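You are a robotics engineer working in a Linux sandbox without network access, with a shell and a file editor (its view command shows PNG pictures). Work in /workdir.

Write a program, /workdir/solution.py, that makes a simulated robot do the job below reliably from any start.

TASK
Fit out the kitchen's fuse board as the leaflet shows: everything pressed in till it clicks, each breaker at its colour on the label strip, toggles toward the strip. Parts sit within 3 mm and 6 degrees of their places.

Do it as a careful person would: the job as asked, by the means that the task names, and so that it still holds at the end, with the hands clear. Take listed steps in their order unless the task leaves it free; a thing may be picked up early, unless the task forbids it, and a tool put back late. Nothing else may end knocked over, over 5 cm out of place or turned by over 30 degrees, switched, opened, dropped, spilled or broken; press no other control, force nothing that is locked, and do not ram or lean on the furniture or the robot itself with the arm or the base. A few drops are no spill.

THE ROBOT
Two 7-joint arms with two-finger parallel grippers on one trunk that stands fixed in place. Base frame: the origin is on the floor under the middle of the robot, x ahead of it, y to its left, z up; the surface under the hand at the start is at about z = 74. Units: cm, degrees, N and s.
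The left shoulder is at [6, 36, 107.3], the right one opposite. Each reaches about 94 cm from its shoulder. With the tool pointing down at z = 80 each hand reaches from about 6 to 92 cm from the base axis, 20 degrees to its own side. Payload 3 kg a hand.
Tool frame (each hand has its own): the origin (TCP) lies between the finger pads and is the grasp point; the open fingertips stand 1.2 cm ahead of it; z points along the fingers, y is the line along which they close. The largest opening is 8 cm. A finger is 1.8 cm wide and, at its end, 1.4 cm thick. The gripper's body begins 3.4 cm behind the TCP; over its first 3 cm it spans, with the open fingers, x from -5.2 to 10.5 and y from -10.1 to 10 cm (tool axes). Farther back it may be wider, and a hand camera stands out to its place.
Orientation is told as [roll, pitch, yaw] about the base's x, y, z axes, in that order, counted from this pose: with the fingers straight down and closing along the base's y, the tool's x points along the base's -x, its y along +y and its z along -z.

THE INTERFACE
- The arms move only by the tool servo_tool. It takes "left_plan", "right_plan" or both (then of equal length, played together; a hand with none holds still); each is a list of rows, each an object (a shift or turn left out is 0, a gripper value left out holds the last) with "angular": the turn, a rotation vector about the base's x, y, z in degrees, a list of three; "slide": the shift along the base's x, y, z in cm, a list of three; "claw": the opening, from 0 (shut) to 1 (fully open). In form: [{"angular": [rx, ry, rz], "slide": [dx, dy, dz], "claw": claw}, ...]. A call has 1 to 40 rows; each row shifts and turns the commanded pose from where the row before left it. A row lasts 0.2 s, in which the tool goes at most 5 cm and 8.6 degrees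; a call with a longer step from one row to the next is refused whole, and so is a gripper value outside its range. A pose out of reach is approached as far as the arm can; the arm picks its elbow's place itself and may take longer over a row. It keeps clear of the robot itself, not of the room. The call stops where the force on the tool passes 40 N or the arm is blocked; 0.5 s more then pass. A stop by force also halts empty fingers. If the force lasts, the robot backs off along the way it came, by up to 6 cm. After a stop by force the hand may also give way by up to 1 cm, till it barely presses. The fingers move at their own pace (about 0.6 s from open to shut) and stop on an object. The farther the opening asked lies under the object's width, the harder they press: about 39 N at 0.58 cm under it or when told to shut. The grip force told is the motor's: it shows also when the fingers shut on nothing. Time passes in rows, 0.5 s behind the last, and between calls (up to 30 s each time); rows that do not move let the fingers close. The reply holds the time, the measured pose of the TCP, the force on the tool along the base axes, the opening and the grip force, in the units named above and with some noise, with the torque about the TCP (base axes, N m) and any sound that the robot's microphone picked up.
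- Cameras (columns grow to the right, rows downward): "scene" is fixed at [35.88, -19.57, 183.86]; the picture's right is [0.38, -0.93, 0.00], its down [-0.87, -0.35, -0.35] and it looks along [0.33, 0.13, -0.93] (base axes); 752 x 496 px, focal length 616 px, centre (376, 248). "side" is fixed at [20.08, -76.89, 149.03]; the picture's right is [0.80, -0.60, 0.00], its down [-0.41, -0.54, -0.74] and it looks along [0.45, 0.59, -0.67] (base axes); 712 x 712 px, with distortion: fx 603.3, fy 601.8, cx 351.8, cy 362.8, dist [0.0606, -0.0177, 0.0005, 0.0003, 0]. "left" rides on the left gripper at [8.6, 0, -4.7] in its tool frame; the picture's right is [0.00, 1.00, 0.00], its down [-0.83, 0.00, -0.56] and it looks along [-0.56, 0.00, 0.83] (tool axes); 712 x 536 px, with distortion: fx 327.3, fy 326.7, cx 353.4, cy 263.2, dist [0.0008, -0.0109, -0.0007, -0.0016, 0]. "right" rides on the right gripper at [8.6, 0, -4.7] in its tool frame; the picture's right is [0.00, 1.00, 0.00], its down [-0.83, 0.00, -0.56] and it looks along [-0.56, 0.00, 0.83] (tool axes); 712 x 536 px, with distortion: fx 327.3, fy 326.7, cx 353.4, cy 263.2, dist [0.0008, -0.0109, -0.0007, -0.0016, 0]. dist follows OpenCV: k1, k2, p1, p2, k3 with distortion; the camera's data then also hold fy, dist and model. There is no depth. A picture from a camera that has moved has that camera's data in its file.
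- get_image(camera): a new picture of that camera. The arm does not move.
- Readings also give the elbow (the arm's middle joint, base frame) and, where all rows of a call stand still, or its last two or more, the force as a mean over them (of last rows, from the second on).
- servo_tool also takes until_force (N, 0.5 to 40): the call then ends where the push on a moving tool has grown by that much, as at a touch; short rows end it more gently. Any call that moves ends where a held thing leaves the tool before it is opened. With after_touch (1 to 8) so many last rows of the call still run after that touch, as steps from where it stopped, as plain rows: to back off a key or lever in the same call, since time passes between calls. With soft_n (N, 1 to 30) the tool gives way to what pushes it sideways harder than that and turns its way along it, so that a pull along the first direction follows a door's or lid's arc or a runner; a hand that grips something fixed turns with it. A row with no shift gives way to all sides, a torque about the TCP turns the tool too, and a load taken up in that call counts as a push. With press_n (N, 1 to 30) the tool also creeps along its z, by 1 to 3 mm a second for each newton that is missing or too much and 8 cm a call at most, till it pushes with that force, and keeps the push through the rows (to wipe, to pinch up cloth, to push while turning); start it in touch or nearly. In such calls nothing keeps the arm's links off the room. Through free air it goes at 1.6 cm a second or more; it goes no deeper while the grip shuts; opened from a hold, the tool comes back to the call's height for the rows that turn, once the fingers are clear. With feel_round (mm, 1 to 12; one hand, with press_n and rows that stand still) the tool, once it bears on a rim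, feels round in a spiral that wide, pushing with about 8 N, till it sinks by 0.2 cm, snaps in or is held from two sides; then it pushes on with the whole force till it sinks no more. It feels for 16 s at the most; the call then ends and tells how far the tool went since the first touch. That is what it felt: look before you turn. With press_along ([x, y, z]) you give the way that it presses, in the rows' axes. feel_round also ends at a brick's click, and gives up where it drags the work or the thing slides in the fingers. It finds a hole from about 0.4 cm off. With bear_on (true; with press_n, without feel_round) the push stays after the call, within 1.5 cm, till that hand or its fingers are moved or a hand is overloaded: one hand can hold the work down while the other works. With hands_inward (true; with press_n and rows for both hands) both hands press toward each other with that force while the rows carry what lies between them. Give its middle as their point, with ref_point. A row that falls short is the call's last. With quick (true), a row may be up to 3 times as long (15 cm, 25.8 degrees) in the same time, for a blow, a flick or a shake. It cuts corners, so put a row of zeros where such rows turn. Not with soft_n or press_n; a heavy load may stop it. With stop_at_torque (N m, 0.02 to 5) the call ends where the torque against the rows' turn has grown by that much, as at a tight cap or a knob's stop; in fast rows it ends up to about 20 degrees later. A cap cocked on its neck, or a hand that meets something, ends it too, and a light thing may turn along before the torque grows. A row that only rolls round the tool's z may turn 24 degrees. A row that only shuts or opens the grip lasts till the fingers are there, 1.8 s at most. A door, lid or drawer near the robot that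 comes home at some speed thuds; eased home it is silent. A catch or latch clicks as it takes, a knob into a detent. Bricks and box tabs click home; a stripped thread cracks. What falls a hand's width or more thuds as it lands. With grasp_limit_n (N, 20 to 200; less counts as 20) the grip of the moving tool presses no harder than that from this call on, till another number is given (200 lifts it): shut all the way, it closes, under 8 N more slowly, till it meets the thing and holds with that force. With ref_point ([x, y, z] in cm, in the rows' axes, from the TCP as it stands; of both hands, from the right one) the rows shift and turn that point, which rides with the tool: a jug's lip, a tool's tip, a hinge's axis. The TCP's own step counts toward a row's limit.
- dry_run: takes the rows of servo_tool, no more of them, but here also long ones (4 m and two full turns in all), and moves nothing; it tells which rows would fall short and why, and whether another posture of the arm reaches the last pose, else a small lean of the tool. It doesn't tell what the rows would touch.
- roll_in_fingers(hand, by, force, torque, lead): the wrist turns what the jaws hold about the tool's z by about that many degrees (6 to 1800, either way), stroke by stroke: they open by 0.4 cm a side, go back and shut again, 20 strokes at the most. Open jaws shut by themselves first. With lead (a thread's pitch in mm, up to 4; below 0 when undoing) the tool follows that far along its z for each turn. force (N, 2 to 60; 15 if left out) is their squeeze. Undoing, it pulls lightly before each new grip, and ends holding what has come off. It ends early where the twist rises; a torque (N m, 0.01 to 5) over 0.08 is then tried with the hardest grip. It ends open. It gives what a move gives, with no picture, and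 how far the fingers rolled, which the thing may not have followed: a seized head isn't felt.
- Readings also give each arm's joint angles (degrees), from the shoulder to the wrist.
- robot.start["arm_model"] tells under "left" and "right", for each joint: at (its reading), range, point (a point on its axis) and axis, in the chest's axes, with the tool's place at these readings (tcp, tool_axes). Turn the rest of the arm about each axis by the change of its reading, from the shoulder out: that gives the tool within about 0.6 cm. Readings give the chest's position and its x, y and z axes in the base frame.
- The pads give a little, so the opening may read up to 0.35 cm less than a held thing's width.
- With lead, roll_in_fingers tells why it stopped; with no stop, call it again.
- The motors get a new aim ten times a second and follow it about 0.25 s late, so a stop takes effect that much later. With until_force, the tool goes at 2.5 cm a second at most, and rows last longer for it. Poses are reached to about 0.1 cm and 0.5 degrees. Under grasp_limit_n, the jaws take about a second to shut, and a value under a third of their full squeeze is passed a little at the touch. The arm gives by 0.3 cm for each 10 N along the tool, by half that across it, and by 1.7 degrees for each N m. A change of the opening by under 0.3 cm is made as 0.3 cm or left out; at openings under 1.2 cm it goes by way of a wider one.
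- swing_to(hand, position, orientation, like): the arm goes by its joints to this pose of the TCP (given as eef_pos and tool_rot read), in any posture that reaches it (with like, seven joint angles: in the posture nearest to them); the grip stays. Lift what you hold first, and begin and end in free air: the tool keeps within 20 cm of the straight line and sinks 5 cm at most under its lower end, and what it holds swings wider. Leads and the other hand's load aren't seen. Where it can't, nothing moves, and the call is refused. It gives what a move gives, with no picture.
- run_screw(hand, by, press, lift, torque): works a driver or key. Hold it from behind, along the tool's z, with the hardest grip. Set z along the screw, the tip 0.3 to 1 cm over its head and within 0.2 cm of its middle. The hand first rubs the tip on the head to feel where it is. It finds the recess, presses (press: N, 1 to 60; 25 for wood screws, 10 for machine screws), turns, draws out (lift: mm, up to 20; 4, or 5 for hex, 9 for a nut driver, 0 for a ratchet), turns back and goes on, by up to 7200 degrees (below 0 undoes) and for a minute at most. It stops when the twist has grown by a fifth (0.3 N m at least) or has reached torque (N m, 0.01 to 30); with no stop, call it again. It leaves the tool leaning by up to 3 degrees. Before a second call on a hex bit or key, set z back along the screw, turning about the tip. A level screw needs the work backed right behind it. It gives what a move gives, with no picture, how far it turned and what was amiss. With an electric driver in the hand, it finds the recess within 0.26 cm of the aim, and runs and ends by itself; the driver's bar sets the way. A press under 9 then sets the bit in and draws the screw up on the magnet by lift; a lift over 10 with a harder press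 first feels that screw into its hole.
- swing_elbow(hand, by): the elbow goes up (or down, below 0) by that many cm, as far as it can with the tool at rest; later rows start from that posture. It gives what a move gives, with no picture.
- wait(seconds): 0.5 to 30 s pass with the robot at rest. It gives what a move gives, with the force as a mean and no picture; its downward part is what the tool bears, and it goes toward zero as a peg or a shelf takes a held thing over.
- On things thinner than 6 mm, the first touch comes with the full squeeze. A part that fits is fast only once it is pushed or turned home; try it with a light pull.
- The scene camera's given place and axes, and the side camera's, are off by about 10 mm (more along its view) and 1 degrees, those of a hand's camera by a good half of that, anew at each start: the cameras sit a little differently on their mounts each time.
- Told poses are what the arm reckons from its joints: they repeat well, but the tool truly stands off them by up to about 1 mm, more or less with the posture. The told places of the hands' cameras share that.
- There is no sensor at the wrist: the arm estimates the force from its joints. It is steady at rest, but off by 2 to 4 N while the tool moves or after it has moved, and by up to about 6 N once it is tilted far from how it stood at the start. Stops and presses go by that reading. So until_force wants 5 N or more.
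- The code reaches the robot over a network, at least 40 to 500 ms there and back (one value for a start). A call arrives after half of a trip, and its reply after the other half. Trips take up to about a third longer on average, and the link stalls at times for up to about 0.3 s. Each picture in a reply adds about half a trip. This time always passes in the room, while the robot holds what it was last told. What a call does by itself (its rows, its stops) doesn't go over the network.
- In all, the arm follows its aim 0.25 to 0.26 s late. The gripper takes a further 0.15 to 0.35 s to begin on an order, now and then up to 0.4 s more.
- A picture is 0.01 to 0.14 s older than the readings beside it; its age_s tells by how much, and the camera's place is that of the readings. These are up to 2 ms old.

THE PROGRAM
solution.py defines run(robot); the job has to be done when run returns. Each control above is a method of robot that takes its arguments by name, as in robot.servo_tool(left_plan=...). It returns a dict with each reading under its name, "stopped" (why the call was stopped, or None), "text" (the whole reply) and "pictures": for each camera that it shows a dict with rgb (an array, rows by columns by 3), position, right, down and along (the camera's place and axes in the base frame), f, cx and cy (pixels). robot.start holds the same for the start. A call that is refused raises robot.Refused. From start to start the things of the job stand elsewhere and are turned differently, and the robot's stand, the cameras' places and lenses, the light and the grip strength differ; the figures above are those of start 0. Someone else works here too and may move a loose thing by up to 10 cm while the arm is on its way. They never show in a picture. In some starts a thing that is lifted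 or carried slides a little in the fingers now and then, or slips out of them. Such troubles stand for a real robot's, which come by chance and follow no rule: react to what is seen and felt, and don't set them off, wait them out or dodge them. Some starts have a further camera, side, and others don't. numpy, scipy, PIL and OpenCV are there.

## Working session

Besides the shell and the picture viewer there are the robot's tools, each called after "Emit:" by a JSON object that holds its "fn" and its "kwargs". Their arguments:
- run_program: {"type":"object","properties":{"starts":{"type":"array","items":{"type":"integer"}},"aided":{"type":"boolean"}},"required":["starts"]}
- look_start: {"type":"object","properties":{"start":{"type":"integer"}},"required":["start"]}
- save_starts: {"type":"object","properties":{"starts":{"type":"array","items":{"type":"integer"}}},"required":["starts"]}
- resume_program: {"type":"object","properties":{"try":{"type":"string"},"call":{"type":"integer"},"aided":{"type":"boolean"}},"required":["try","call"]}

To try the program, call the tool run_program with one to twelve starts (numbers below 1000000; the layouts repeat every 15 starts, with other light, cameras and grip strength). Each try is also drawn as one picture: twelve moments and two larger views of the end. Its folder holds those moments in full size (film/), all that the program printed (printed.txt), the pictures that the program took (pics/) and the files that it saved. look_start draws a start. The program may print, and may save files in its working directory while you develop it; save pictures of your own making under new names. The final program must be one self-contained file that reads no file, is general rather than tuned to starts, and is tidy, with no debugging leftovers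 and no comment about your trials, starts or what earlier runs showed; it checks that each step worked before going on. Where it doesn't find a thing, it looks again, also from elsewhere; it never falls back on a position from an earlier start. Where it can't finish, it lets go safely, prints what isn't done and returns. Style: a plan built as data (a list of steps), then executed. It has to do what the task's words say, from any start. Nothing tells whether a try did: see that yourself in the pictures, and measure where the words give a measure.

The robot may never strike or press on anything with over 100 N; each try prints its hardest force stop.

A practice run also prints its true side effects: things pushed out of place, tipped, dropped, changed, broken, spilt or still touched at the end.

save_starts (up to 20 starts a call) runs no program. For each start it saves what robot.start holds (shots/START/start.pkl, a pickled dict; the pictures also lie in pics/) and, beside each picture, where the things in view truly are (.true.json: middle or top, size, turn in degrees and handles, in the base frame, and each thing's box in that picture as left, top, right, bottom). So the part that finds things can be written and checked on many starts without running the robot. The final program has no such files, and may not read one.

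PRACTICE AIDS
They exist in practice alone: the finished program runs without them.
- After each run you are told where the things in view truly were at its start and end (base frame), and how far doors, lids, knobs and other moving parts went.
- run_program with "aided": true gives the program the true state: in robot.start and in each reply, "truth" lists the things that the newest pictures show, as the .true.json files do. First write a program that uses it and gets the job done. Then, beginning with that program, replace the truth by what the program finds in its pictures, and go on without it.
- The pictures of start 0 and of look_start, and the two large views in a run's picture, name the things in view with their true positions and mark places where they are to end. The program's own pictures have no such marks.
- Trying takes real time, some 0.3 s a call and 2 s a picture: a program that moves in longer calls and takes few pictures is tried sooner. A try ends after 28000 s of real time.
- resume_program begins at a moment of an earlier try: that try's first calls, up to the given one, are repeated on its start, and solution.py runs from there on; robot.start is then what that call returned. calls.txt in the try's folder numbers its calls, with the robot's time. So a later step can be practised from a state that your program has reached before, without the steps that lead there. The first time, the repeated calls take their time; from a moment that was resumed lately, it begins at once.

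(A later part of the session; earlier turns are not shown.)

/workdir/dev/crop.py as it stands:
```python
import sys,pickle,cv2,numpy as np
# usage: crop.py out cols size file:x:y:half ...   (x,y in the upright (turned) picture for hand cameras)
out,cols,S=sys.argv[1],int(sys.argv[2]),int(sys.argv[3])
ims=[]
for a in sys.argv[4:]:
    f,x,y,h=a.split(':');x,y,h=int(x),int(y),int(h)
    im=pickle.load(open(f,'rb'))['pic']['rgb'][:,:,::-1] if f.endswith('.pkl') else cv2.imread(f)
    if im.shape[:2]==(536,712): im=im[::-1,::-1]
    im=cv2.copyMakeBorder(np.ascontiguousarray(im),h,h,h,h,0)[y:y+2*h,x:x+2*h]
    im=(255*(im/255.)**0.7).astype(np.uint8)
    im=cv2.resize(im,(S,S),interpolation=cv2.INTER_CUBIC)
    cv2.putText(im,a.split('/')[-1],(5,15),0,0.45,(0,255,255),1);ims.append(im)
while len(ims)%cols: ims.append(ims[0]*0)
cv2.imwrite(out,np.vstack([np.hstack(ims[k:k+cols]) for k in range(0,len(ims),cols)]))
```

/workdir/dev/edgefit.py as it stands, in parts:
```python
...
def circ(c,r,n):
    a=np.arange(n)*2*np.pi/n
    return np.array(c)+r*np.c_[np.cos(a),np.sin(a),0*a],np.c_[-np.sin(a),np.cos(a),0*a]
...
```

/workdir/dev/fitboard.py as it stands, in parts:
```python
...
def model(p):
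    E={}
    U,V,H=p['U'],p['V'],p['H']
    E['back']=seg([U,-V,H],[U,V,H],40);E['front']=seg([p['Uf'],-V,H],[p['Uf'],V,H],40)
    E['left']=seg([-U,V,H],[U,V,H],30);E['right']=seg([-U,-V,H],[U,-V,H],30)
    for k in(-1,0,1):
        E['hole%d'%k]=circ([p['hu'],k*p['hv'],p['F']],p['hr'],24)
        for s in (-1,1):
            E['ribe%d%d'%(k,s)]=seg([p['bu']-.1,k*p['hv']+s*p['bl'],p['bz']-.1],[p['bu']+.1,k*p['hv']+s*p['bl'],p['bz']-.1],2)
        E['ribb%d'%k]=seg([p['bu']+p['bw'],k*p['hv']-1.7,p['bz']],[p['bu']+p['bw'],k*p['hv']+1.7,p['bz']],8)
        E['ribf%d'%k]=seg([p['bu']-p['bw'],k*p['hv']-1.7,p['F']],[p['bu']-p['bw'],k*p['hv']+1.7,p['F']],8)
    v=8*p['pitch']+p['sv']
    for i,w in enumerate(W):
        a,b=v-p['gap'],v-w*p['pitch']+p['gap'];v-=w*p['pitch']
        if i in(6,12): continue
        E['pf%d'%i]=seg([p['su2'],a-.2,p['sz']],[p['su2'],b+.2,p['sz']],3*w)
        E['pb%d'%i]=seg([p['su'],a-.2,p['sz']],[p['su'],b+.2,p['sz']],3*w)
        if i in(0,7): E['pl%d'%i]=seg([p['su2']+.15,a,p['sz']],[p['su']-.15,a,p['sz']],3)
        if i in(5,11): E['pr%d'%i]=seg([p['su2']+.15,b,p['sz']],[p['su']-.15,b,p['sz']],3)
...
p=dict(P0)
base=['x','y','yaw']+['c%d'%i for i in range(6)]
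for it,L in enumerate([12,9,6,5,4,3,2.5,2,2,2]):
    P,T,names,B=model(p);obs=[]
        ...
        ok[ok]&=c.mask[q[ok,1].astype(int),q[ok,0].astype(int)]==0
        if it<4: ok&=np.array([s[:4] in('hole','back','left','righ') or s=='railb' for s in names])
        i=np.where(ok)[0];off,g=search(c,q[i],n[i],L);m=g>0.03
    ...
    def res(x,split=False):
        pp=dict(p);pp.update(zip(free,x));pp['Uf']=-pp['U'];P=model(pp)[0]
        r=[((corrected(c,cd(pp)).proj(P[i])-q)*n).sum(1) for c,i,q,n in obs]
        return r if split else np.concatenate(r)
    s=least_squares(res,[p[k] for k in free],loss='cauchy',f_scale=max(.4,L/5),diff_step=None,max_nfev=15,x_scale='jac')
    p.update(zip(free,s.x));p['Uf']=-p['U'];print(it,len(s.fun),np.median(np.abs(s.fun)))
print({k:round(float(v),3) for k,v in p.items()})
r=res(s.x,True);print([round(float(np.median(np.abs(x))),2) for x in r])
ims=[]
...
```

View /workdir/v/a.png

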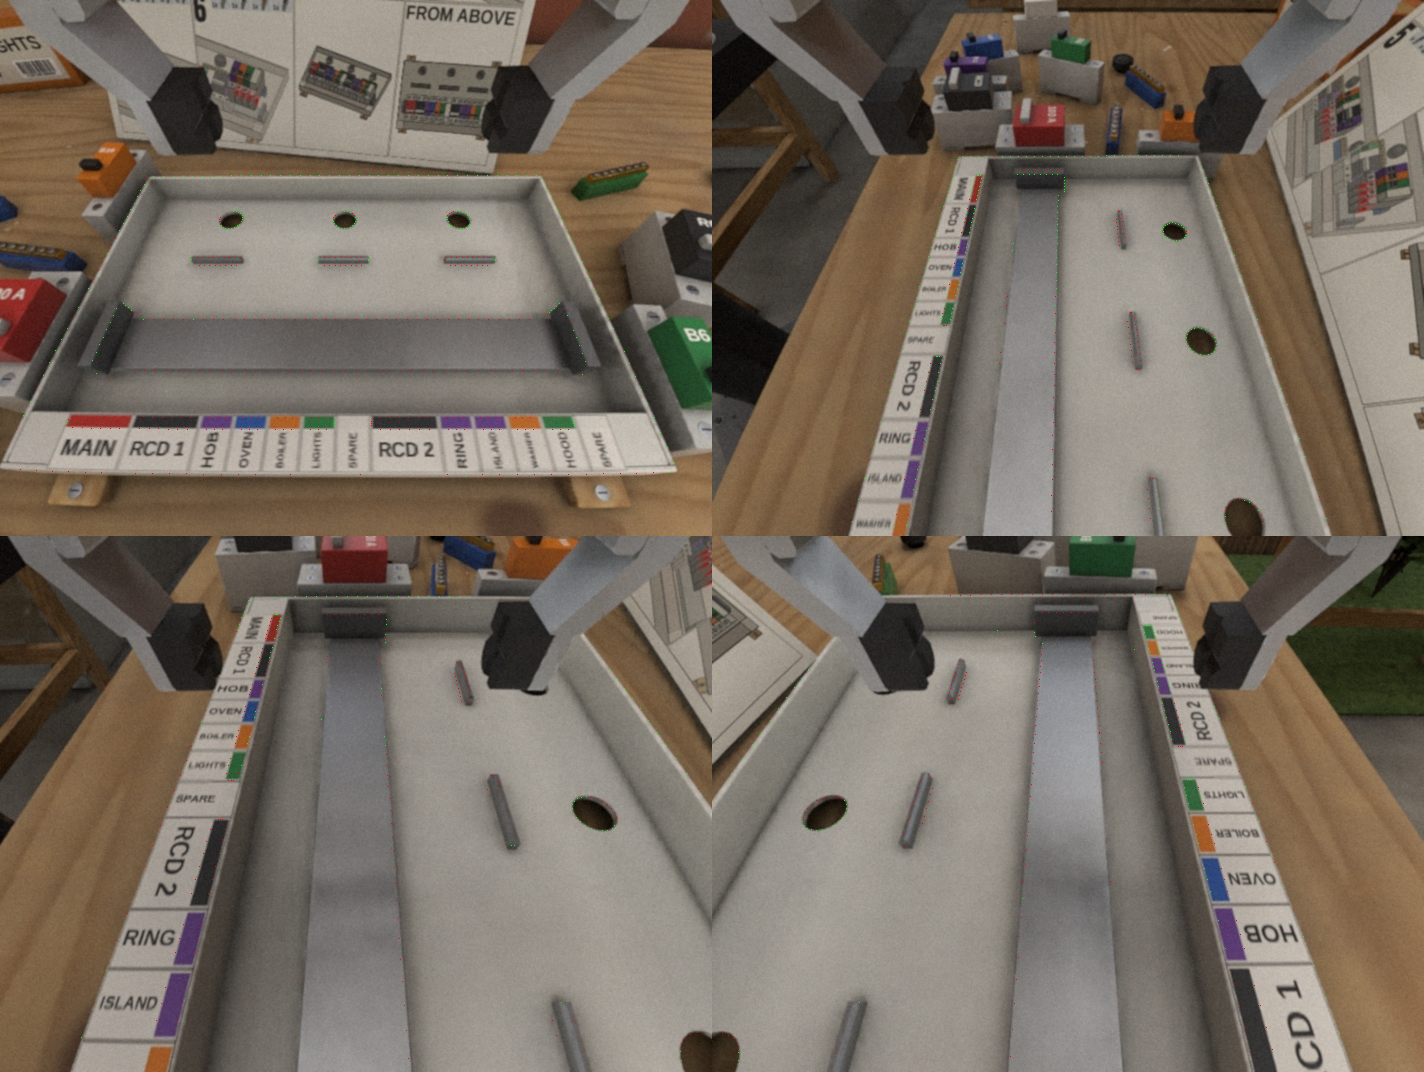

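```bash
cd /workdir/dev; cat >> edgefit.py <<'EOF'
def gn(res,x,scale,iters=4,damp=1e-3):
    x=np.array(x,float)
    for _ in range(iters):
        r=res(x);J=np.stack([(res(x+1e-4*e)-r)/1e-4 for e in np.eye(len(x))],1)
        w=1/(1+(r/scale)**2);A=J.T@(J*w[:,None])
        x=x-np.linalg.solve(A+damp*np.eye(len(x)),J.T@(w*r))
    return x,res(x),np.sqrt(np.diag(np.linalg.inv(A+damp*np.eye(len(x)))))
EOF
python3 - <<'EOF'
s=open('fitboard.py').read()
s=s.replace("""    s=least_squares(res,[p[k] for k in free],loss='cauchy',f_scale=max(.4,L/5),diff_step=None,max_nfev=15,x_scale='jac')
    p.update(zip(free,s.x));p['Uf']=-p['U'];print(it,len(s.fun),np.median(np.abs(s.fun)))""","""    x,fun,sd=gn(res,[p[k] for k in free],max(.4,L/5),damp=1)
    p.update(zip(free,x));p['Uf']=-p['U'];print(it,len(fun),np.median(np.abs(fun)))""").replace("res(s.x,True)","res(x,True)")
s=s.replace("Uf=-11)","Uf=-11,F2=75.25,hr2=1.0,bz2=75.7)")
s=s.replace("        for s in (-1,1):\n            E['ribe","        E['holb%d'%k]=circ([p['hu'],k*p['hv'],p['F2']],p['hr2'],24)\n        for s in (-1,1):\n            E['ribe")
s=s.replace("        if it<4: ok&=","""        rad=np.c_[T[:,1],-T[:,0]];vd=(P-k.c)[:,:2];cs=(rad*vd).sum(1)/np.linalg.norm(vd,axis=1);kind=np.array([s[:4] for s in names])
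        ok&=~((kind=='hole')&(cs>-.3))&~((kind=='holb')&(cs<.5))
        ok&=~(((kind=='ribb')|(kind=='ribf'))&(abs(k.c[0]-78.5)<6))
        if it<4: ok&=""")
s=s.replace("k*p['hv']-1.7,p['F']],[p['bu']-p['bw'],k*p['hv']+1.7,p['F']]","k*p['hv']-1.7,p['bz2']],[p['bu']-p['bw'],k*p['hv']+1.7,p['bz2']]")
s=s.replace("[12,9,6,5,4,3,2.5,2,2,2]","[12,9,6,5,4,3,3,2.5,2.5,2,2,2,2,2]")
s+="""
allr=np.concatenate(r);alln=np.concatenate([names[i] for c,i,q,n in obs])
print({k:(round(float(np.median(allr[alln==k])),2),round(float(np.median(abs(allr[alln==k]))),2)) for k in dict.fromkeys(names.tolist()) if (alln==k).any()})
"""
open('fitboard.py','w').write(s)
EOF
python3 fitboard.py; cd ..; R=runs/004_start1; python3 dev/crop.py v/a.png 3 400 $R/c3.pkl:510:275:90 $R/c7.pkl:260:500:70 $R/c3.pkl:300:100:70
```

```text
0 2051 0.6723728853217964
1 2057 0.66423113570102
2 2040 0.408502327686987
3 2039 0.38471494689683106
4 5865 0.20980243809336296
5 5853 0.19631941396830818
6 5848 0.19562403368579423
7 5825 0.1914164331913343
8 5827 0.19096368260160446
9 5801 0.18825986585367904
10 5799 0.18475211080692772
11 5796 0.18713892864502257
12 5798 0.18660557043640216
13 5798 0.1868855788552607
{'x': 74.952, 'y': -17.06, 'yaw': -0.047, 'c0': -0.133, 'c1': -0.082, 'c2': -0.137, 'c3': 0.246, 'c4': -0.188, 'c5': 0.236, 'df': 0.001, 'U': 10.977, 'V': 16.98, 'H': 78.022, 'wall': 0.25, 'F': 75.568, 'hu': 8.199, 'hv': 9.982, 'hr': 1.011, 'su': -8.361, 'su2': -8.926, 'sz': 78.112, 'pitch': 1.799, 'gap': 0.126, 'sv': 0.006, 'ru': -3.497, 'rw': 1.721, 'rz': 76.318, 'bu': 3.57, 'bl': 2.024, 'bz': 76.17, 'bw': 0.2, 'ev': 14.464, 'et': 0.772, 'ez': 78.048, 'ew': 2.173, 'Uf': -10.977, 'F2': 75.162, 'hr2': 1.108, 'bz2': 75.6}
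[0.2, 0.21, 0.2, 0.18, 0.26, 0.19, 0.17, 0.17, 0.16, 0.19, 0.2, 0.22, 0.21, 0.21, 0.22, 0.13, 0.13, 0.16, 0.2]
{'back': (0.01, 0.13), 'front': (0.02, 0.22), 'left': (0.03, 0.15), 'right': (-0.02, 0.16), 'hole-1': (0.03, 0.14), 'holb-1': (-0.05, 0.45), 'ribe-1-1': (0.01, 0.17), 'ribe-11': (0.46, 0.56), 'ribb-1': (-0.0, 0.17), 'ribf-1': (0.0, 0.11), 'hole0': (0.01, 0.12), 'holb0': (-0.05, 0.35), 'ribe0-1': (0.04, 0.22), 'ribe01': (-0.16, 0.41), 'ribb0': (-0.05, 0.16), 'ribf0': (-0.01, 0.13), 'hole1': (0.03, 0.16), 'holb1': (-0.06, 0.37), 'ribe1-1': (-0.77, 0.93), 'ribe11': (-0.12, 0.26), 'ribb1': (0.03, 0.2), 'ribf1': (0.07, 0.16), 'pf0': (0.1, 0.15), 'pb0': (-0.24, 0.34), 'pl0': (0.07, 0.19), 'pf1': (0.03, 0.12), 'pb1': (0.09, 0.23), 'pf2': (-0.11, 0.15), 'pb2': (-0.01, 0.17), 'pf3': (-0.05, 0.13), 'pb3': (0.05, 0.2), 'pf4': (-0.05, 0.17), 'pb4': (-0.01, 0.14), 'pf5': (-0.03, 0.14), 'pb5': (-0.1, 0.2), 'pr5': (-0.07, 0.16), 'pf7': (0.03, 0.11), 'pb7': (0.06, 0.14), 'pl7': (-0.03, 0.13), 'pf8': (-0.03, 0.14), 'pb8': (-0.01, 0.15), 'pf9': (-0.03, 0.11), 'pb9': (-0.05, 0.13), 'pf10': (0.02, 0.07), 'pb10': (-0.14, 0.27), 'pf11': (0.06, 0.09), 'pb11': (-0.03, 0.28), 'pr11': (0.05, 0.1), 'railb': (-0.06, 0.44), 'railf': (0.0, 0.31), 'eo-1': (-0.12, 0.27), 'ei-1': (0.11, 0.23), 'eb-1': (-0.05, 0.13), 'ef-1': (-0.09, 0.38), 'eo1': (-0.05, 0.25), 'ei1': (-0.12, 0.21), 'eb1': (0.16, 0.25), 'ef1': (0.13, 0.45)}
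```

View /workdir/v/a.png

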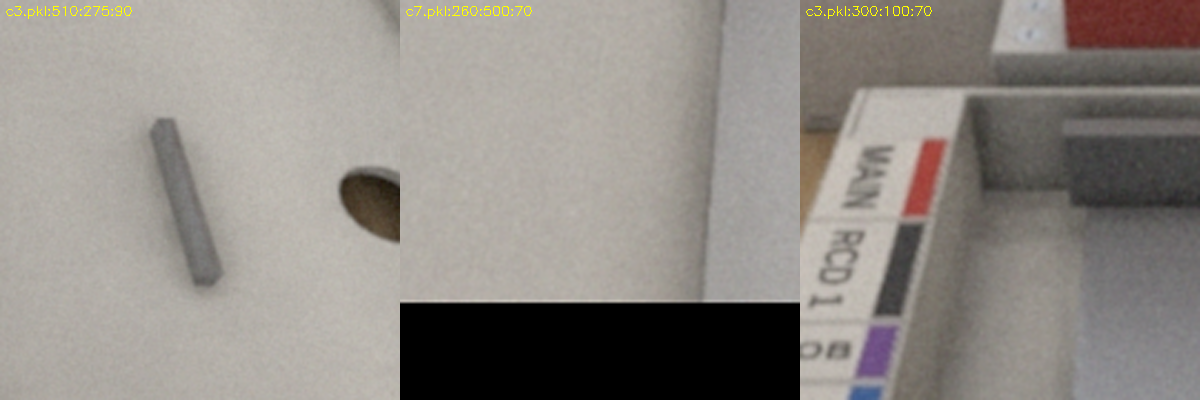

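```bash
cd /workdir; cat > dev/base.py <<'EOF'
import numpy as np, cv2, pickle, time
from scipy.spatial.transform import Rotation as Rot
R0=np.diag([-1.,1.,-1.])
def rpy(r,p,y): return Rot.from_euler('xyz',[r,p,y],degrees=True).as_matrix()@R0
def split(R,h):
    z=R[:,2];ax=np.cross([0,0,-1.],z);s=np.linalg.norm(ax)
    sw=ax/s*np.arctan2(s,-z[2]) if s>1e-9 else np.zeros(3)
    M=Rot.from_rotvec(-sw).as_matrix()@R@R0;y=np.degrees(np.arctan2(M[1,0],M[0,0]))
    lo=-120 if h=='right' else -240
    return sw,(y-lo)%360+lo
def join(sw,y): return Rot.from_rotvec(sw).as_matrix()@rpy(0,0,y)
STD=('t:','left_','right_','chest','left j','right j')
class Arm:
    def __init__(s,robot,h):
        s.r=robot;s.h=h;s.last=robot.start
    @property
    def p(s): return np.array(s.last[s.h+'_eef_pos'])
    @property
    def R(s): return rpy(*s.last[s.h+'_tool_rot'])
    def rows(s,rows,tag='',**kw):
        s.last=o=s.r.servo_tool(**{s.h+'_plan':rows},**kw)
        print(tag,s.h[0],o[s.h+'_eef_pos'],o[s.h+'_tool_rot'],'F',o[s.h+'_ft_force'],'op',o[s.h+'_opening'],o[s.h+'_finger_force'],'t',o['t'],[l for l in o['text'].split('\n') if not l.startswith(STD)])
        return o
    def go(s,p,R=None,claw=None,step=4.0,hold=1,**kw):
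        p=np.array(p,float);Ra=s.R;R=Ra if R is None else R
        d=p-s.p;(s0,y0),(s1,y1)=split(Ra,s.h),split(R,s.h)
        n=int(max(1,np.ceil(np.linalg.norm(d)/step),np.ceil(np.hypot(y1-y0,np.degrees(np.linalg.norm(s1-s0)))/7.5)))
        Rs=[join(s0+(s1-s0)*i/n,y0+(y1-y0)*i/n) for i in range(n+1)]
        rows=[{'slide':(d/n).tolist(),'angular':Rot.from_matrix(Rs[i+1]@Rs[i].T).as_rotvec(degrees=True).tolist()} for i in range(n)]+[{} for i in range(hold)]
        if claw is not None: rows[0]['claw']=claw
        return s.rows(rows,'go %s'%np.round(p,2),**kw)
    def claw(s,c,**kw): return s.rows([{'claw':c},{},{}],'claw',**kw)
    def pic(s,name,cam=None):
        cam=cam or s.h
        o=s.r.get_image(camera=cam)
        p=o['pictures'][cam]
        pickle.dump({'pic':p,'o':s.last},open(name+'.pkl','wb'))
        return p
    def probe(s,n,dz=0.1,fmax=34):
        for i in range(n):
            o=s.rows([{'slide':[0,0,-dz]},{},{}],' probe%d'%i)
            if o['stopped'] or abs(o[s.h+'_ft_force'][2])>fmax: break
EOF
cat dev/base.py > solution.py; cat >> solution.py <<'EOF'
def run(robot):
    L=Arm(robot,'left');A=Arm(robot,'right')
    X,Y=74.95,-17.06
    def fetch(x,y,z,R,op,name):
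        A.go([x,y,90],R,claw=op);A.pic(name+'0')
        A.go([x,y,z+3],R);A.pic(name+'1')
        A.go([x,y,z],R,step=1,until_force=8)
        A.claw(0);A.pic(name+'2')
        A.go([x,y,90],R)
    def put(x,y,z,R,op,name,n,dz=.1):
        A.go([x,y,90],R);A.go([x,y,z],R);A.go([x,y,z],R);A.pic(name+'3')
        A.probe(n,dz);A.pic(name+'4')
        A.claw(op);A.go([x,y,90],R);A.pic(name+'5')
    fetch(72,-64.5,76.0,rpy(0,0,0),.6,'r')
    put(X+8.2,Y-10,77.7,rpy(0,0,0),.55,'r',16,.15)
    fetch(64.6,-53.3,80.4,rpy(0,0,92),.85,'m')
    A.go([55,-12,102],rpy(0,0,0));L.go([55,4,102],rpy(0,-56,-90));L.pic('m6')
    A.go([55,-12,102],rpy(0,0,90));L.go([55,0,100]);L.pic('m7');L.go([55,4,100])
    A.go([55,-12,104],rpy(0,-50,90));L.pic('m8');A.go([55,-14,104],rpy(0,0,90))
    L.go([50,30,104],rpy(0,0,0))
    put(X-3.5,Y+14.4-7.2-.9,82.9,rpy(0,0,90),.75,'m',18,.15)
EOF
```

```text
(no output)
```

Emit:
{"fn": "run_program", "kwargs": {"starts": [1]}}

```text
start 1: the program ran to its end; ended at 117 s after 77 calls; force stops 0; side effects: none; picture: runs/005_start1/film.png
truly, at the start (base frame, cm): cable grommet middle [81.8, 25.2, 74.8], turned -105.0 degrees; cable grommet middle [72.0, -64.5, 74.8], turned -126.0 degrees; cable grommet middle [89.7, -56.6, 74.8], turned -74.0 degrees; green earth bar middle [88.7, -43.0, 75.2], turned -73.0 degrees; blue neutral bar middle [79.3, 8.6, 75.2], turned -98.0 degrees; blue neutral bar middle [84.1, 18.2, 75.2], turned -62.0 degrees; red main switch middle [71.5, 2.3, 77.6], turned -90.0 degrees; black trip switch middle [64.0, 8.3, 77.6], turned -85.0 degrees; purple breaker middle [63.9, -44.8, 77.6], turned -85.0 degrees; blue breaker middle [63.9, 18.3, 77.6], turned -67.0 degrees; orange breaker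 middle [74.6, -47.4, 77.6], turned -85.0 degrees; green breaker middle [74.4, 18.1, 77.6], turned -116.0 degrees; white blank middle [70.2, 31.9, 77.3], turned -80.0 degrees; black trip switch middle [76.9, -41.7, 77.6], turned -107.0 degrees; purple breaker middle [63.0, 13.0, 77.6], turned -90.0 degrees; purple breaker middle [64.6, -53.3, 77.6], turned -88.0 degrees
truly, at the end (base frame, cm): cable grommet middle [81.8, 25.2, 74.8], turned -105.0 degrees; cable grommet middle [83.2, -27.0, 75.7], turned -126.0 degrees; cable grommet middle [89.7, -56.6, 74.8], turned -74.0 degrees; green earth bar middle [88.7, -43.0, 75.2], turned -73.0 degrees; blue neutral bar middle [79.3, 8.6, 75.2], turned -98.0 degrees; blue neutral bar middle [84.1, 18.2, 75.2], turned -62.0 degrees; red main switch middle [71.5, 2.3, 77.6], turned -90.0 degrees; black trip switch middle [64.0, 8.3, 77.6], turned -85.0 degrees; purple breaker middle [63.9, -44.8, 77.6], turned -85.0 degrees; blue breaker middle [63.9, 18.3, 77.6], turned -67.0 degrees; orange breaker middle [74.6, -47.4, 77.6], turned -85.0 degrees; green breaker middle [74.4, 18.1, 77.6], turned -116.0 degrees; white blank middle [70.2, 31.9, 77.3], turned -80.0 degrees; black trip switch middle [76.9, -41.7, 77.6], turned -107.0 degrees; purple breaker middle [63.0, 13.0, 77.6], turned -90.0 degrees; purple breaker middle [71.5, -10.7, 79.4], turned -90.0 degrees
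0, -1.8] op 4.44 44.6 t 74.4 []
go [ 55. -14. 104.] r [54.95, -13.94, 104.02] [0.1, -0.3, 90.2] F [0.4, -0.5, -2.4] op 4.44 44.9 t 77.2 []
go [ 50.  30. 104.] l [49.97, 29.92, 103.99] [0.1, -0.1, -0.1] F [-0.1, 0.3, -0.5] op 8.01 0.0 t 81.2 []
go [ 71.45 -10.76  90.  ] r [71.42, -10.81, 89.85] [-0.1, 0.1, 90.1] F [-1.2, 1.0, -0.7] op 4.44 45.2 t 83.6 []
go [ 71.45 -10.76  82.9 ] r [71.49, -10.73, 83.01] [-0.1, 0.1, 90.1] F [-0.2, -0.4, -2.1] op 4.44 45.2 t 85.0 []
go [ 71.45 -10.76  82.9 ] r [71.48, -10.73, 82.87] [-0.1, 0.1, 90.1] F [0.0, -0.4, -1.4] op 4.44 44.8 t 86.2 []
 probe0 r [71.49, -10.73, 82.73] [-0.1, 0.1, 90.1] F [-0.3, -0.5, -1.3] op 4.44 44.7 t 88.0 []
 probe1 r [71.48, -10.7, 82.62] [-0.1, 0.1, 90.1] F [0.5, -0.7, -1.4] op 4.44 44.9 t 89.5 []
 probe2 r [71.5, -10.72, 82.41] [-0.1, 0.0, 90.1] F [0.3, 0.1, -1.5] op 4.44 44.6 t 90.8 []
 probe3 r [71.5, -10.72, 82.3] [-0.1, 0.0, 90.1] F [0.0, -0.6, -1.7] op 4.44 45.7 t 92.2 []
 probe4 r [71.51, -10.72, 82.3] [-0.2, 0.1, 90.1] F [-0.1, -0.8, 1.0] op 4.44 45.3 t 93.6 []
 probe5 r [71.54, -10.71, 82.29] [-0.1, 0.1, 90.1] F [-0.7, -1.3, 4.7] op 4.44 45.0 t 95.0 []
 probe6 r [71.56, -10.71, 82.31] [0.1, 0.0, 89.7] F [-0.9, -1.7, 5.7] op 4.44 45.5 t 96.3 []
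 probe7 r [71.56, -10.71, 82.31] [0.0, -0.1, 89.7] F [-0.9, -1.3, 8.8] op 4.44 44.8 t 97.7 []
 probe8 r [71.56, -10.71, 82.3] [0.0, -0.1, 89.7] F [-1.6, -1.5, 10.5] op 4.44 45.1 t 99.1 []
 probe9 r [71.57, -10.7, 82.3] [0.1, -0.1, 89.7] F [-2.8, -2.1, 14.3] op 4.44 45.3 t 100.6 []
 probe10 r [71.57, -10.69, 82.3] [0.0, 0.0, 89.8] F [-3.7, -2.6, 16.2] op 4.44 44.5 t 101.9 []
 probe11 r [71.57, -10.69, 82.29] [0.1, 0.0, 89.9] F [-4.8, -2.9, 19.7] op 4.44 45.3 t 103.3 []
 probe12 r [71.58, -10.68, 82.29] [0.1, 0.0, 89.9] F [-5.4, -3.6, 21.6] op 4.44 44.9 t 104.7 []
 probe13 r [71.58, -10.67, 82.29] [0.1, 0.1, 89.9] F [-6.0, -3.6, 23.6] op 4.44 45.2 t 106.1 []
 probe14 r [71.51, -10.63, 82.17] [0.0, 0.2, 89.9] F [-9.4, -4.9, 26.3] op 4.44 45.0 t 107.5 ['heard: snap']
 probe15 r [71.51, -10.63, 82.17] [0.0, 0.2, 89.9] F [-11.2, -5.8, 28.6] op 4.44 44.3 t 108.8 []
 probe16 r [71.51, -10.63, 82.17] [0.0, 0.2, 89.9] F [-12.9, -6.4, 32.1] op 4.44 44.9 t 110.2 []
 probe17 r [71.51, -10.62, 82.17] [0.0, 0.2, 89.9] F [-14.2, -7.1, 34.6] op 4.44 44.8 t 111.6 []
claw r [71.5, -10.62, 82.17] [-0.1, 0.2, 89.9] F [0.1, -1.6, -1.7] op 5.94 0.1 t 115.0 []
go [ 71.45 -10.76  90.  ] r [71.41, -10.92, 88.05] [-0.1, -0.3, 89.9] F [-0.2, 0.2, 0.1] op 5.94 0.2 t 116.4 []
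```

```bash
cd /workdir; R=runs/005_start1; cut -c1-170 $R/printed.txt | head -32; python3 dev/crop.py v/a.png 3 440 $R/m6.pkl:356:270:100 $R/m7.pkl:356:240:100 $R/m8.pkl:356:220:100 $R/m1.pkl:356:240:240 $R/m3.pkl:356:240:240 $R/r3.pkl:356:160:120
```

```text
go [ 72.  -64.5  90. ] r [72.04, -64.43, 90.06] [0.0, 0.0, 0.1] F [-0.6, -1.1, -2.9] op 4.8 0.0 t 2.7 []
go [ 72.  -64.5  79. ] r [72.06, -64.57, 78.92] [0.0, 0.0, 0.1] F [0.4, -1.3, -0.8] op 4.8 0.0 t 4.7 []
go [ 72.  -64.5  76. ] r [71.95, -64.49, 75.99] [0.0, 0.0, 0.1] F [-0.2, -0.7, -0.3] op 4.8 0.1 t 7.3 []
claw r [71.94, -64.49, 75.98] [0.0, 0.0, 0.0] F [-0.2, -0.7, -0.3] op 2.85 45.0 t 9.1 []
go [ 72.  -64.5  90. ] r [72.02, -64.47, 90.03] [0.0, 0.0, 0.0] F [0.2, -1.3, -2.6] op 2.85 44.4 t 11.2 []
go [ 83.15 -27.06  90.  ] r [83.1, -27.07, 90.04] [0.0, 0.0, 0.1] F [-0.2, 0.8, -2.2] op 2.85 44.7 t 14.4 []
go [ 83.15 -27.06  77.7 ] r [83.17, -27.08, 77.7] [0.0, 0.0, 0.1] F [-0.2, -1.6, -2.3] op 2.85 45.2 t 16.2 []
go [ 83.15 -27.06  77.7 ] r [83.16, -27.07, 77.69] [0.0, 0.0, -0.4] F [-0.5, -1.7, -2.3] op 2.85 45.0 t 17.5 []
 probe0 r [83.16, -27.1, 77.48] [0.0, 0.0, -0.4] F [-0.4, -1.4, -2.5] op 2.85 45.2 t 19.3 []
 probe1 r [83.17, -27.09, 77.38] [0.0, 0.0, -0.4] F [-0.6, -2.1, -1.9] op 2.85 44.5 t 20.7 []
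 probe2 r [83.18, -27.09, 77.25] [0.0, 0.0, -0.4] F [-0.4, -1.8, -1.6] op 2.85 44.4 t 22.0 []
 probe3 r [83.18, -27.09, 77.12] [0.0, 0.0, -0.4] F [-0.2, -1.5, -1.6] op 2.85 44.8 t 23.5 []
 probe4 r [83.2, -27.08, 76.9] [0.0, 0.0, -0.4] F [-0.3, -1.0, -0.9] op 2.85 44.9 t 25.0 []
 probe5 r [83.2, -27.08, 76.9] [0.0, 0.0, -0.4] F [-0.6, -0.9, 0.9] op 2.85 44.6 t 26.4 []
 probe6 r [83.2, -27.07, 76.89] [0.0, 0.0, -0.4] F [-2.6, -1.2, 4.0] op 2.85 44.7 t 27.8 []
 probe7 r [83.2, -27.07, 76.88] [0.0, 0.0, -0.4] F [-3.8, -1.4, 5.9] op 2.85 45.0 t 29.1 []
 probe8 r [83.2, -27.06, 76.87] [0.0, 0.0, -0.4] F [-6.0, -1.7, 9.3] op 2.85 44.8 t 30.5 []
 probe9 r [83.15, -27.06, 76.79] [0.1, 0.0, -0.5] F [-6.1, -1.8, 8.0] op 2.85 44.8 t 31.9 ['heard: snap']
 probe10 r [83.16, -27.06, 76.79] [0.3, 0.0, -0.5] F [-7.8, -2.3, 12.5] op 2.85 45.5 t 33.2 []
 probe11 r [83.16, -27.06, 76.79] [0.2, 0.0, -0.5] F [-9.1, -2.3, 14.5] op 2.85 44.8 t 34.6 []
 probe12 r [83.16, -27.06, 76.78] [0.1, -0.1, -0.5] F [-11.4, -2.5, 18.2] op 2.85 44.6 t 36.0 []
 probe13 r [83.16, -27.06, 76.78] [0.1, -0.1, -0.5] F [-12.9, -2.6, 20.2] op 2.85 44.9 t 37.4 []
 probe14 r [83.16, -27.05, 76.78] [0.0, -0.1, -0.5] F [-14.8, -2.6, 23.2] op 2.85 44.6 t 38.9 []
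 probe15 r [83.16, -27.05, 76.78] [-0.2, -0.2, -0.4] F [-16.1, -2.5, 25.0] op 2.85 44.5 t 40.2 []
claw r [83.17, -27.06, 76.79] [-0.1, 0.0, -0.4] F [0.2, -1.0, -1.8] op 4.44 0.0 t 43.3 []
go [ 83.15 -27.06  90.  ] r [83.16, -27.0, 88.47] [-0.1, -0.1, 0.1] F [-0.2, -0.1, -1.3] op 4.44 0.0 t 45.1 []
go [ 64.6 -53.3  90. ] r [64.54, -53.33, 90.0] [0.0, 0.1, 92.1] F [-0.7, -1.5, -2.3] op 6.84 0.2 t 49.2 []
go [ 64.6 -53.3  83.4] r [64.6, -53.24, 83.41] [0.3, 0.1, 92.0] F [0.4, -1.2, -1.0] op 6.84 0.1 t 51.0 []
go [ 64.6 -53.3  80.4] r [64.6, -53.27, 80.42] [-0.2, 0.1, 92.0] F [-0.6, -2.8, -1.4] op 6.84 0.1 t 53.6 []
claw r [64.58, -53.27, 80.43] [-0.2, 0.1, 92.0] F [-1.0, -2.6, -1.1] op 4.44 44.8 t 55.4 []
go [ 64.6 -53.3  90. ] r [64.63, -53.35, 90.02] [0.1, -0.4, 91.9] F [0.6, -1.3, -2.0] op 4.44 45.5 t 57.4 []
go [ 55. -12. 102.] r [54.99, -12.0, 101.98] [0.2, 0.1, 0.0] F [0.1, -1.5, -3.1] op 4.44 44.5 t 60.9 []
```

View /workdir/v/a.png

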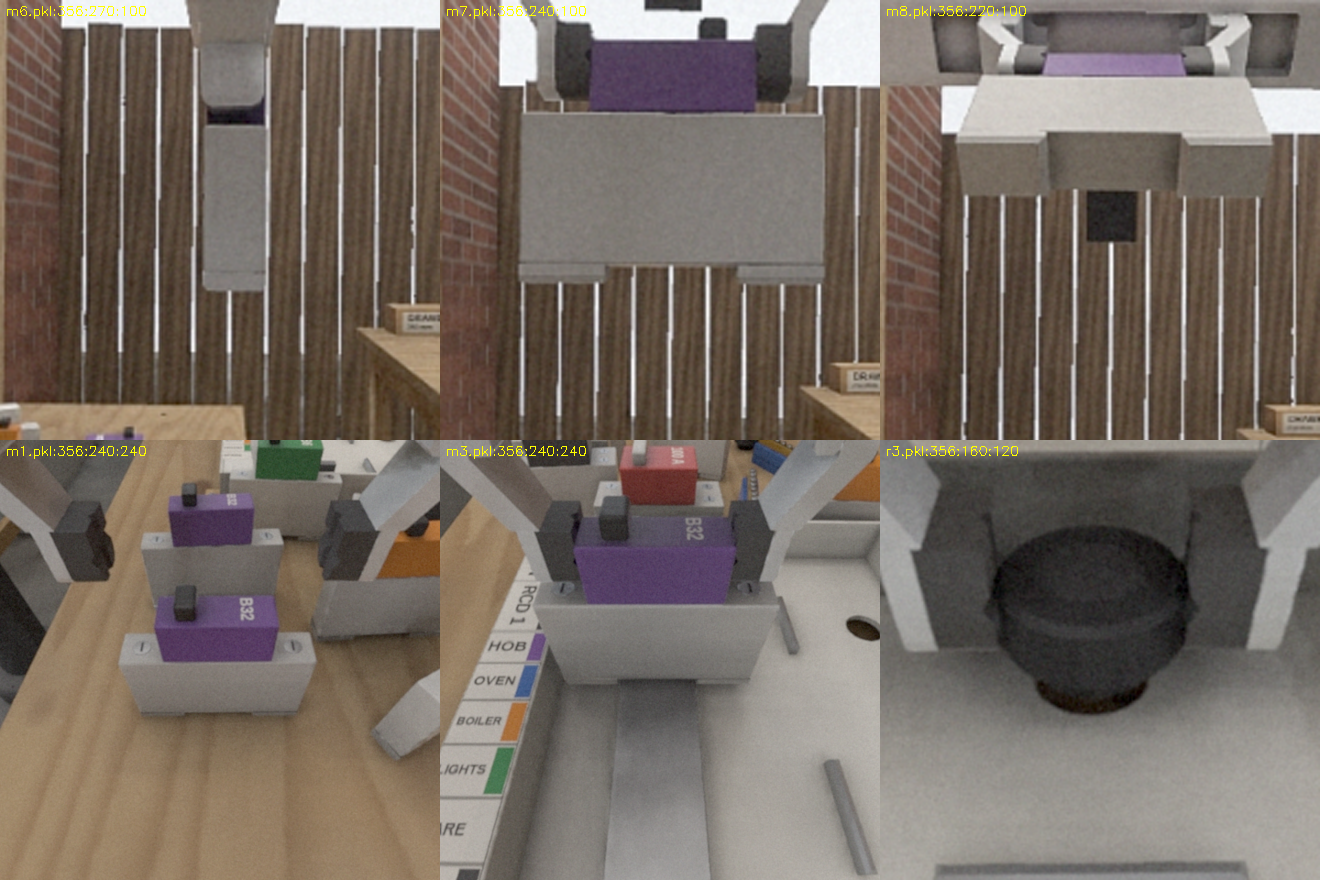

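```bash
cd /workdir; cat dev/base.py > solution.py; cat >> solution.py <<'EOF'
def tilted(psi,tilt):
    return rpy(0,0,psi)@Rot.from_euler('y',tilt,degrees=True).as_matrix()
def run(robot):
    L=Arm(robot,'left');A=Arm(robot,'right')
    X,Y=74.95,-17.06
    def fetch(x,y,z,R,op,name):
        A.go([x-2,y,90],R,claw=op);A.pic(name+'0')
        A.go([x,y,z+3],R);A.pic(name+'1')
        A.go([x,y,z],R,step=1,until_force=8)
        A.claw(0);A.pic(name+'2')
        A.go([x-2,y,90],R)
    def put(x,y,z,R,op,name,**kw):
        A.go([x,y,90],R);A.go([x,y,z+4.5],R);A.pic(name+'3a');A.go([x,y,z],R,step=1,until_force=6);A.go([x,y,z],R,until_force=6);A.pic(name+'3')
        A.rows([{'slide':[0,0,-.2]}]*8,'touch',until_force=5)
        A.rows([{}]*10,'press',press_n=30,press_along=[0,0,-1],**kw);A.pic(name+'4')
        A.claw(op);A.go([x,y,90],R);A.pic(name+'5')
    A.go([84,-43,86],rpy(0,0,0));A.pic('bar_a')
    A.go([85,-43,86],rpy(0,0,90));A.pic('bar_b')
    R=tilted(197,-15);print(R)
    fetch(88.7,-43,75.7,R,1,'b')
    A.go([55,-12,102],rpy(0,0,180));L.go([55,4,102],rpy(0,-56,-90));L.pic('b6')
    A.go([55,-12,102],tilted(90,-15));L.go([55,-2,99]);L.pic('b7');L.go([55,4,100])
    A.go([55,-12,104],rpy(0,-50,90));L.go([55,-2,100]);L.pic('b8');L.go([55,4,100]);A.go([55,-14,104],rpy(0,0,90))
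    L.go([50,30,104],rpy(0,0,0))
    put(X+3.6,Y+10,78.2,tilted(180,-15),1,'b')
    fetch(76.9,-41.7,80.3,rpy(0,0,73),.85,'k')
    put(X-3.5,Y+14.4-3.6-1.8-.2,82.9,rpy(0,0,90),.75,'k')
    fetch(64.6,-53.3,80.3,rpy(0,0,92),.85,'m')
    put(X-3.5+.2,Y+14.4-7.2-.9-.25,82.9,rpy(0,0,90),.75,'m',soft_n=3)
    fetch(63.9,-44.8,80.3,rpy(0,0,95),.85,'n')
    put(X-3.5,Y+14.4-7.2-.9-5*1.8+.6,82.9,rpy(0,0,90),.75,'n')
EOF
```

```text
(no output)
```

Emit:
{"fn": "run_program", "kwargs": {"starts": [1]}}

```text
start 1: the program ran to its end; ended at 154 s after 97 calls; force stops 0; side effects: none; picture: runs/006_start1/film.png
truly, at the start (base frame, cm): cable grommet middle [81.8, 25.2, 74.8], turned -105.0 degrees; cable grommet middle [72.0, -64.5, 74.8], turned -126.0 degrees; cable grommet middle [89.7, -56.6, 74.8], turned -74.0 degrees; green earth bar middle [88.7, -43.0, 75.2], turned -73.0 degrees; blue neutral bar middle [79.3, 8.6, 75.2], turned -98.0 degrees; blue neutral bar middle [84.1, 18.2, 75.2], turned -62.0 degrees; red main switch middle [71.5, 2.3, 77.6], turned -90.0 degrees; black trip switch middle [64.0, 8.3, 77.6], turned -85.0 degrees; purple breaker middle [63.9, -44.8, 77.6], turned -85.0 degrees; blue breaker middle [63.9, 18.3, 77.6], turned -67.0 degrees; orange breaker middle [74.6, -47.4, 77.6], turned -85.0 degrees; green breaker middle [74.4, 18.1, 77.6], turned -116.0 degrees; white blank middle [70.2, 31.9, 77.3], turned -80.0 degrees; black trip switch middle [76.9, -41.7, 77.6], turned -107.0 degrees; purple breaker middle [63.0, 13.0, 77.6], turned -90.0 degrees; purple breaker middle [64.6, -53.3, 77.6], turned -88.0 degrees
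truly, at the end (base frame, cm): cable grommet middle [81.8, 25.2, 74.8], turned -105.0 degrees; cable grommet middle [72.0, -64.5, 74.8], turned -126.0 degrees; cable grommet middle [89.7, -56.6, 74.8], turned -74.0 degrees; green earth bar middle [88.7, -43.0, 75.2], turned -73.0 degrees; blue neutral bar middle [79.3, 8.6, 75.2], turned -98.0 degrees; blue neutral bar middle [84.1, 18.2, 75.2], turned -62.0 degrees; red main switch middle [71.5, 2.3, 77.6], turned -90.0 degrees; black trip switch middle [64.0, 8.3, 77.6], turned -85.0 degrees; purple breaker middle [71.5, -19.2, 79.4], turned -91.0 degrees; blue breaker middle [63.9, 18.3, 77.6], turned -67.0 degrees; orange breaker middle [74.6, -47.4, 77.6], turned -85.0 degrees; green breaker middle [74.4, 18.1, 77.6], turned -116.0 degrees; white blank middle [70.2, 31.9, 77.3], turned -80.0 degrees; black trip switch middle [71.5, -8.0, 79.4], turned -90.0 degrees; purple breaker middle [63.0, 13.0, 77.6], turned -90.0 degrees; purple breaker middle [71.5, -10.7, 79.4], turned -90.0 degrees
.1, 0.0, 89.8] F [1.1, -0.2, -3.4] op 4.44 45.2 t 108.2 []
go [ 71.65 -11.01  87.4 ] r [71.62, -11.08, 87.41] [0.1, 0.0, 89.8] F [0.5, -1.4, -1.6] op 4.44 45.1 t 109.6 []
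go [ 71.65 -11.01  82.9 ] r [71.66, -11.02, 82.95] [0.1, 0.0, 90.3] F [0.1, 0.2, -2.1] op 4.44 45.1 t 112.9 []
go [ 71.65 -11.01  82.9 ] r [71.69, -11.03, 82.91] [-0.3, 0.0, 89.9] F [-0.6, -0.3, -2.5] op 4.44 45.3 t 114.1 []
touch r [71.65, -11.01, 82.45] [0.1, 0.0, 89.9] F [-1.2, -1.4, -1.4] op 4.44 44.5 t 116.3 ["stopped in row 5 (right hand): the force on the tool changed by as much as was asked; the commanded pose now lies on the row's line, as far along as the tool got"]
press r [71.52, -10.75, 82.08] [-0.2, -0.1, 90.0] F [-4.1, -0.3, 29.3] op 4.44 45.4 t 119.0 ['heard: snap']
claw r [71.52, -10.75, 82.08] [-0.2, -0.1, 90.0] F [-0.4, -0.8, -0.9] op 5.94 0.0 t 122.0 []
go [ 71.65 -11.01  90.  ] r [71.33, -11.26, 88.21] [0.8, 0.3, 90.0] F [0.6, -0.5, -2.3] op 5.94 0.1 t 123.4 []
go [ 61.9 -44.8  90. ] r [61.82, -44.86, 89.96] [-0.1, -0.1, 94.9] F [-1.0, -0.1, -1.7] op 6.75 0.1 t 126.7 []
go [ 63.9 -44.8  83.3] r [63.99, -44.77, 83.31] [0.0, 0.0, 94.9] F [-0.2, -1.8, -1.6] op 6.75 0.1 t 128.5 []
go [ 63.9 -44.8  80.3] r [63.88, -44.8, 80.3] [-0.1, 0.0, 94.9] F [1.0, -0.1, -1.1] op 6.75 0.1 t 131.1 []
claw r [63.87, -44.82, 80.3] [-0.1, 0.0, 95.2] F [0.5, -0.6, -0.7] op 4.44 44.9 t 133.4 []
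go [ 61.9 -44.8  90. ] r [61.86, -44.78, 89.99] [-0.1, 0.0, 95.2] F [-1.0, -0.2, -3.2] op 4.44 45.1 t 135.4 []
go [ 71.45 -19.16  90.  ] r [71.49, -19.18, 90.02] [0.2, 0.2, 89.6] F [-0.6, 0.1, -2.5] op 4.44 44.9 t 137.9 []
go [ 71.45 -19.16  87.4 ] r [71.42, -19.1, 87.37] [0.2, 0.2, 90.2] F [-0.4, 0.7, -0.2] op 4.44 45.1 t 139.1 []
go [ 71.45 -19.16  82.9 ] r [71.51, -19.17, 82.93] [0.1, -0.3, 90.2] F [-0.7, -0.1, -3.3] op 4.44 45.2 t 142.3 []
go [ 71.45 -19.16  82.9 ] r [71.41, -19.17, 82.86] [-0.2, 0.3, 89.7] F [-0.2, -0.5, -2.9] op 4.44 45.2 t 143.6 []
touch r [71.49, -19.18, 82.03] [-0.2, 0.2, 89.7] F [-0.8, -1.6, -1.5] op 4.44 44.9 t 146.2 ["stopped in row 7 (right hand): the force on the tool changed by as much as was asked; the commanded pose now lies on the row's line, as far along as the tool got"]
press r [71.55, -19.17, 82.01] [-0.4, 0.2, 89.7] F [-13.1, -5.9, 29.0] op 4.44 44.7 t 148.9 []
claw r [71.59, -19.18, 82.02] [0.1, 0.3, 89.8] F [-1.3, -0.5, -2.0] op 5.94 0.0 t 152.0 []
go [ 71.45 -19.16  90.  ] r [71.28, -19.17, 88.34] [-0.5, -0.2, 89.8] F [0.3, -1.8, -2.0] op 5.94 0.2 t 153.4 []
```

```bash
cd /workdir; R=runs/006_start1; cut -c1-330 $R/printed.txt | sed -n '3,8p;17,40p' | sed 's/the commanded pose.*//'; python3 dev/crop.py v/a.png 3 400 $R/bar_a.pkl:356:200:100 $R/bar_b.pkl:356:250:100 $R/b0.pkl:356:240:240 $R/b1.pkl:356:240:240 $R/b2.pkl:356:240:240 $R/n5.pkl:356:270:200
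```

```text
[[ 0.92371946  0.2923717  -0.24750988]
 [ 0.28240938 -0.95630476 -0.07567137]
 [-0.25881905  0.         -0.96592583]]
go [ 86.7 -43.   90. ] r [85.27, -42.93, 86.86] [3.3, -0.4, 115.2] F [-1.2, -2.1, -1.2] op 8.01 0.1 t 10.2 ['right hand out of reach, approached as far as the arm can: row 4 (row 4: the arm is stretched; short by 0.2 cm and 4.0 degrees)']
go [ 88.7 -43.   78.7] r [85.15, -42.93, 86.67] [3.6, -0.6, 116.6] F [-1.5, -1.4, -1.6] op 8.01 0.0 t 11.8 ['right hand out of reach, approached as far as the arm can: row 1 (row 1: the arm is stretched; short by 0.6 cm and 5.0 degrees)']
go [ 88.7 -43.   75.7] r [85.13, -42.83, 86.51] [3.7, -0.7, 117.9] F [-1.2, -1.1, -1.4] op 8.01 0.1 t 13.2 ['right hand out of reach, approached as far as the arm can: row 1 (row 1: the arm is stretched; short by 0.8 cm and 5.0 degrees)']
go [ 55.  -2. 100.] l [55.05, -2.06, 100.01] [0.0, -55.9, -90.1] F [0.8, 2.4, -1.2] op 8.01 0.1 t 35.7 []
go [ 55.   4. 100.] l [55.01, 4.03, 100.0] [0.1, -55.9, -90.1] F [2.8, 1.6, 0.1] op 8.01 0.0 t 37.5 []
go [ 55. -14. 104.] r [54.98, -14.01, 103.96] [-0.1, 0.1, 90.3] F [0.7, -0.9, -0.6] op 0.0 32.0 t 40.0 []
go [ 50.  30. 104.] l [50.04, 30.0, 104.05] [0.1, -0.3, 0.0] F [-0.8, 0.2, -0.1] op 8.01 0.0 t 44.0 []
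go [78.55 -7.06 90.  ] r [76.19, -7.79, 91.38] [2.1, -13.6, 171.2] F [-0.7, -1.4, -2.6] op 0.0 32.2 t 47.4 ['right hand out of reach, approached as far as the arm can: row 12 (row 12: the arm is stretched; short by 0.6 cm and 2.0 degrees)']
go [78.55 -7.06 82.7 ] r [76.23, -7.79, 90.44] [2.1, -13.5, 172.1] F [-0.5, -1.7, -2.6] op 0.0 31.9 t 48.6 ['right hand out of reach, approached as far as the arm can: row 1 (row 1: the arm is stretched; short by 2.1 cm and 2.0 degrees)']
go [78.55 -7.06 78.2 ] r [76.3, -7.79, 89.5] [2.1, -13.5, 172.6] F [-1.3, -1.4, -1.4] op 0.0 32.1 t 50.4 ['right hand out of reach, approached as far as the arm can: row 2 (row 2: the arm is stretched; short by 1.0 cm and 1.0 degrees)']
go [78.55 -7.06 78.2 ] r [76.24, -7.71, 88.53] [1.5, -13.6, 173.3] F [-0.6, -1.0, -1.6] op 0.0 31.9 t 51.8 ['right hand out of reach, approached as far as the arm can: row 1 (row 1: the arm is stretched; short by 2.9 cm and 2.0 degrees)']
touch r [76.2, -7.7, 86.98] [1.8, -13.8, 173.4] F [-0.9, -2.8, -1.1] op 0.0 32.3 t 54.7 []
press r [76.27, -7.71, 80.95] [1.7, -13.7, 173.4] F [-0.4, -2.7, -2.6] op 0.0 32.0 t 57.6 []
claw r [76.26, -7.73, 80.94] [1.7, -13.7, 173.4] F [0.1, -3.1, -2.2] op 7.95 0.1 t 59.9 []
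go [78.55 -7.06 90.  ] r [76.27, -7.73, 82.0] [1.6, -13.8, 174.1] F [-0.3, -1.7, -2.4] op 7.95 0.1 t 61.2 ['right hand out of reach, approached as far as the arm can: row 1 (row 1: the arm is stretched; short by 2.2 cm and 1.0 degrees)']
go [ 74.9 -41.7  90. ] r [74.83, -41.79, 89.92] [0.1, -0.2, 73.0] F [-0.9, -1.0, -0.5] op 6.75 0.1 t 65.5 []
go [ 76.9 -41.7  83.3] r [76.96, -41.64, 83.32] [-0.2, 0.2, 73.1] F [-0.5, -0.5, -1.0] op 6.75 0.1 t 67.3 []
go [ 76.9 -41.7  80.3] r [76.89, -41.79, 80.28] [-0.2, -0.1, 72.8] F [0.1, 0.1, -1.2] op 6.75 0.2 t 70.0 []
claw r [76.88, -41.78, 80.3] [-0.2, -0.1, 72.8] F [0.1, 0.4, -1.1] op 4.47 44.3 t 71.8 []
go [ 74.9 -41.7  90. ] r [74.92, -41.67, 89.99] [0.3, 0.0, 72.8] F [1.0, -1.0, -2.0] op 4.47 45.0 t 73.9 []
go [71.45 -8.26 90.  ] r [71.41, -8.24, 89.96] [-0.1, -0.1, 90.4] F [-0.4, -0.2, -3.5] op 4.47 44.9 t 76.7 []
go [71.45 -8.26 87.4 ] r [71.44, -8.29, 87.42] [0.0, 0.0, 90.0] F [-0.9, 0.0, -3.1] op 4.47 45.2 t 78.0 []
go [71.45 -8.26 82.9 ] r [71.44, -8.21, 82.93] [0.0, 0.0, 90.0] F [-0.8, -1.2, -3.4] op 4.47 45.5 t 81.2 []
go [71.45 -8.26 82.9 ] r [71.45, -8.32, 82.91] [0.0, 0.0, 90.0] F [-0.4, -1.1, -4.2] op 4.47 45.3 t 82.4 []
touch r [71.48, -8.34, 82.16] [0.0, 0.0, 90.0] F [-1.2, 0.0, -1.6] op 4.47 45.2 t 84.8 ["stopped in row 6 (right hand): the force on the tool changed by as much as was asked; 
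press r [71.51, -8.1, 82.01] [-0.1, -0.1, 89.9] F [-12.7, -3.0, 28.0] op 4.47 45.1 t 87.6 ['heard: snap']
claw r [71.5, -8.1, 82.01] [-0.1, 0.0, 89.9] F [-1.3, -0.4, -0.7] op 5.97 0.1 t 91.0 []
```

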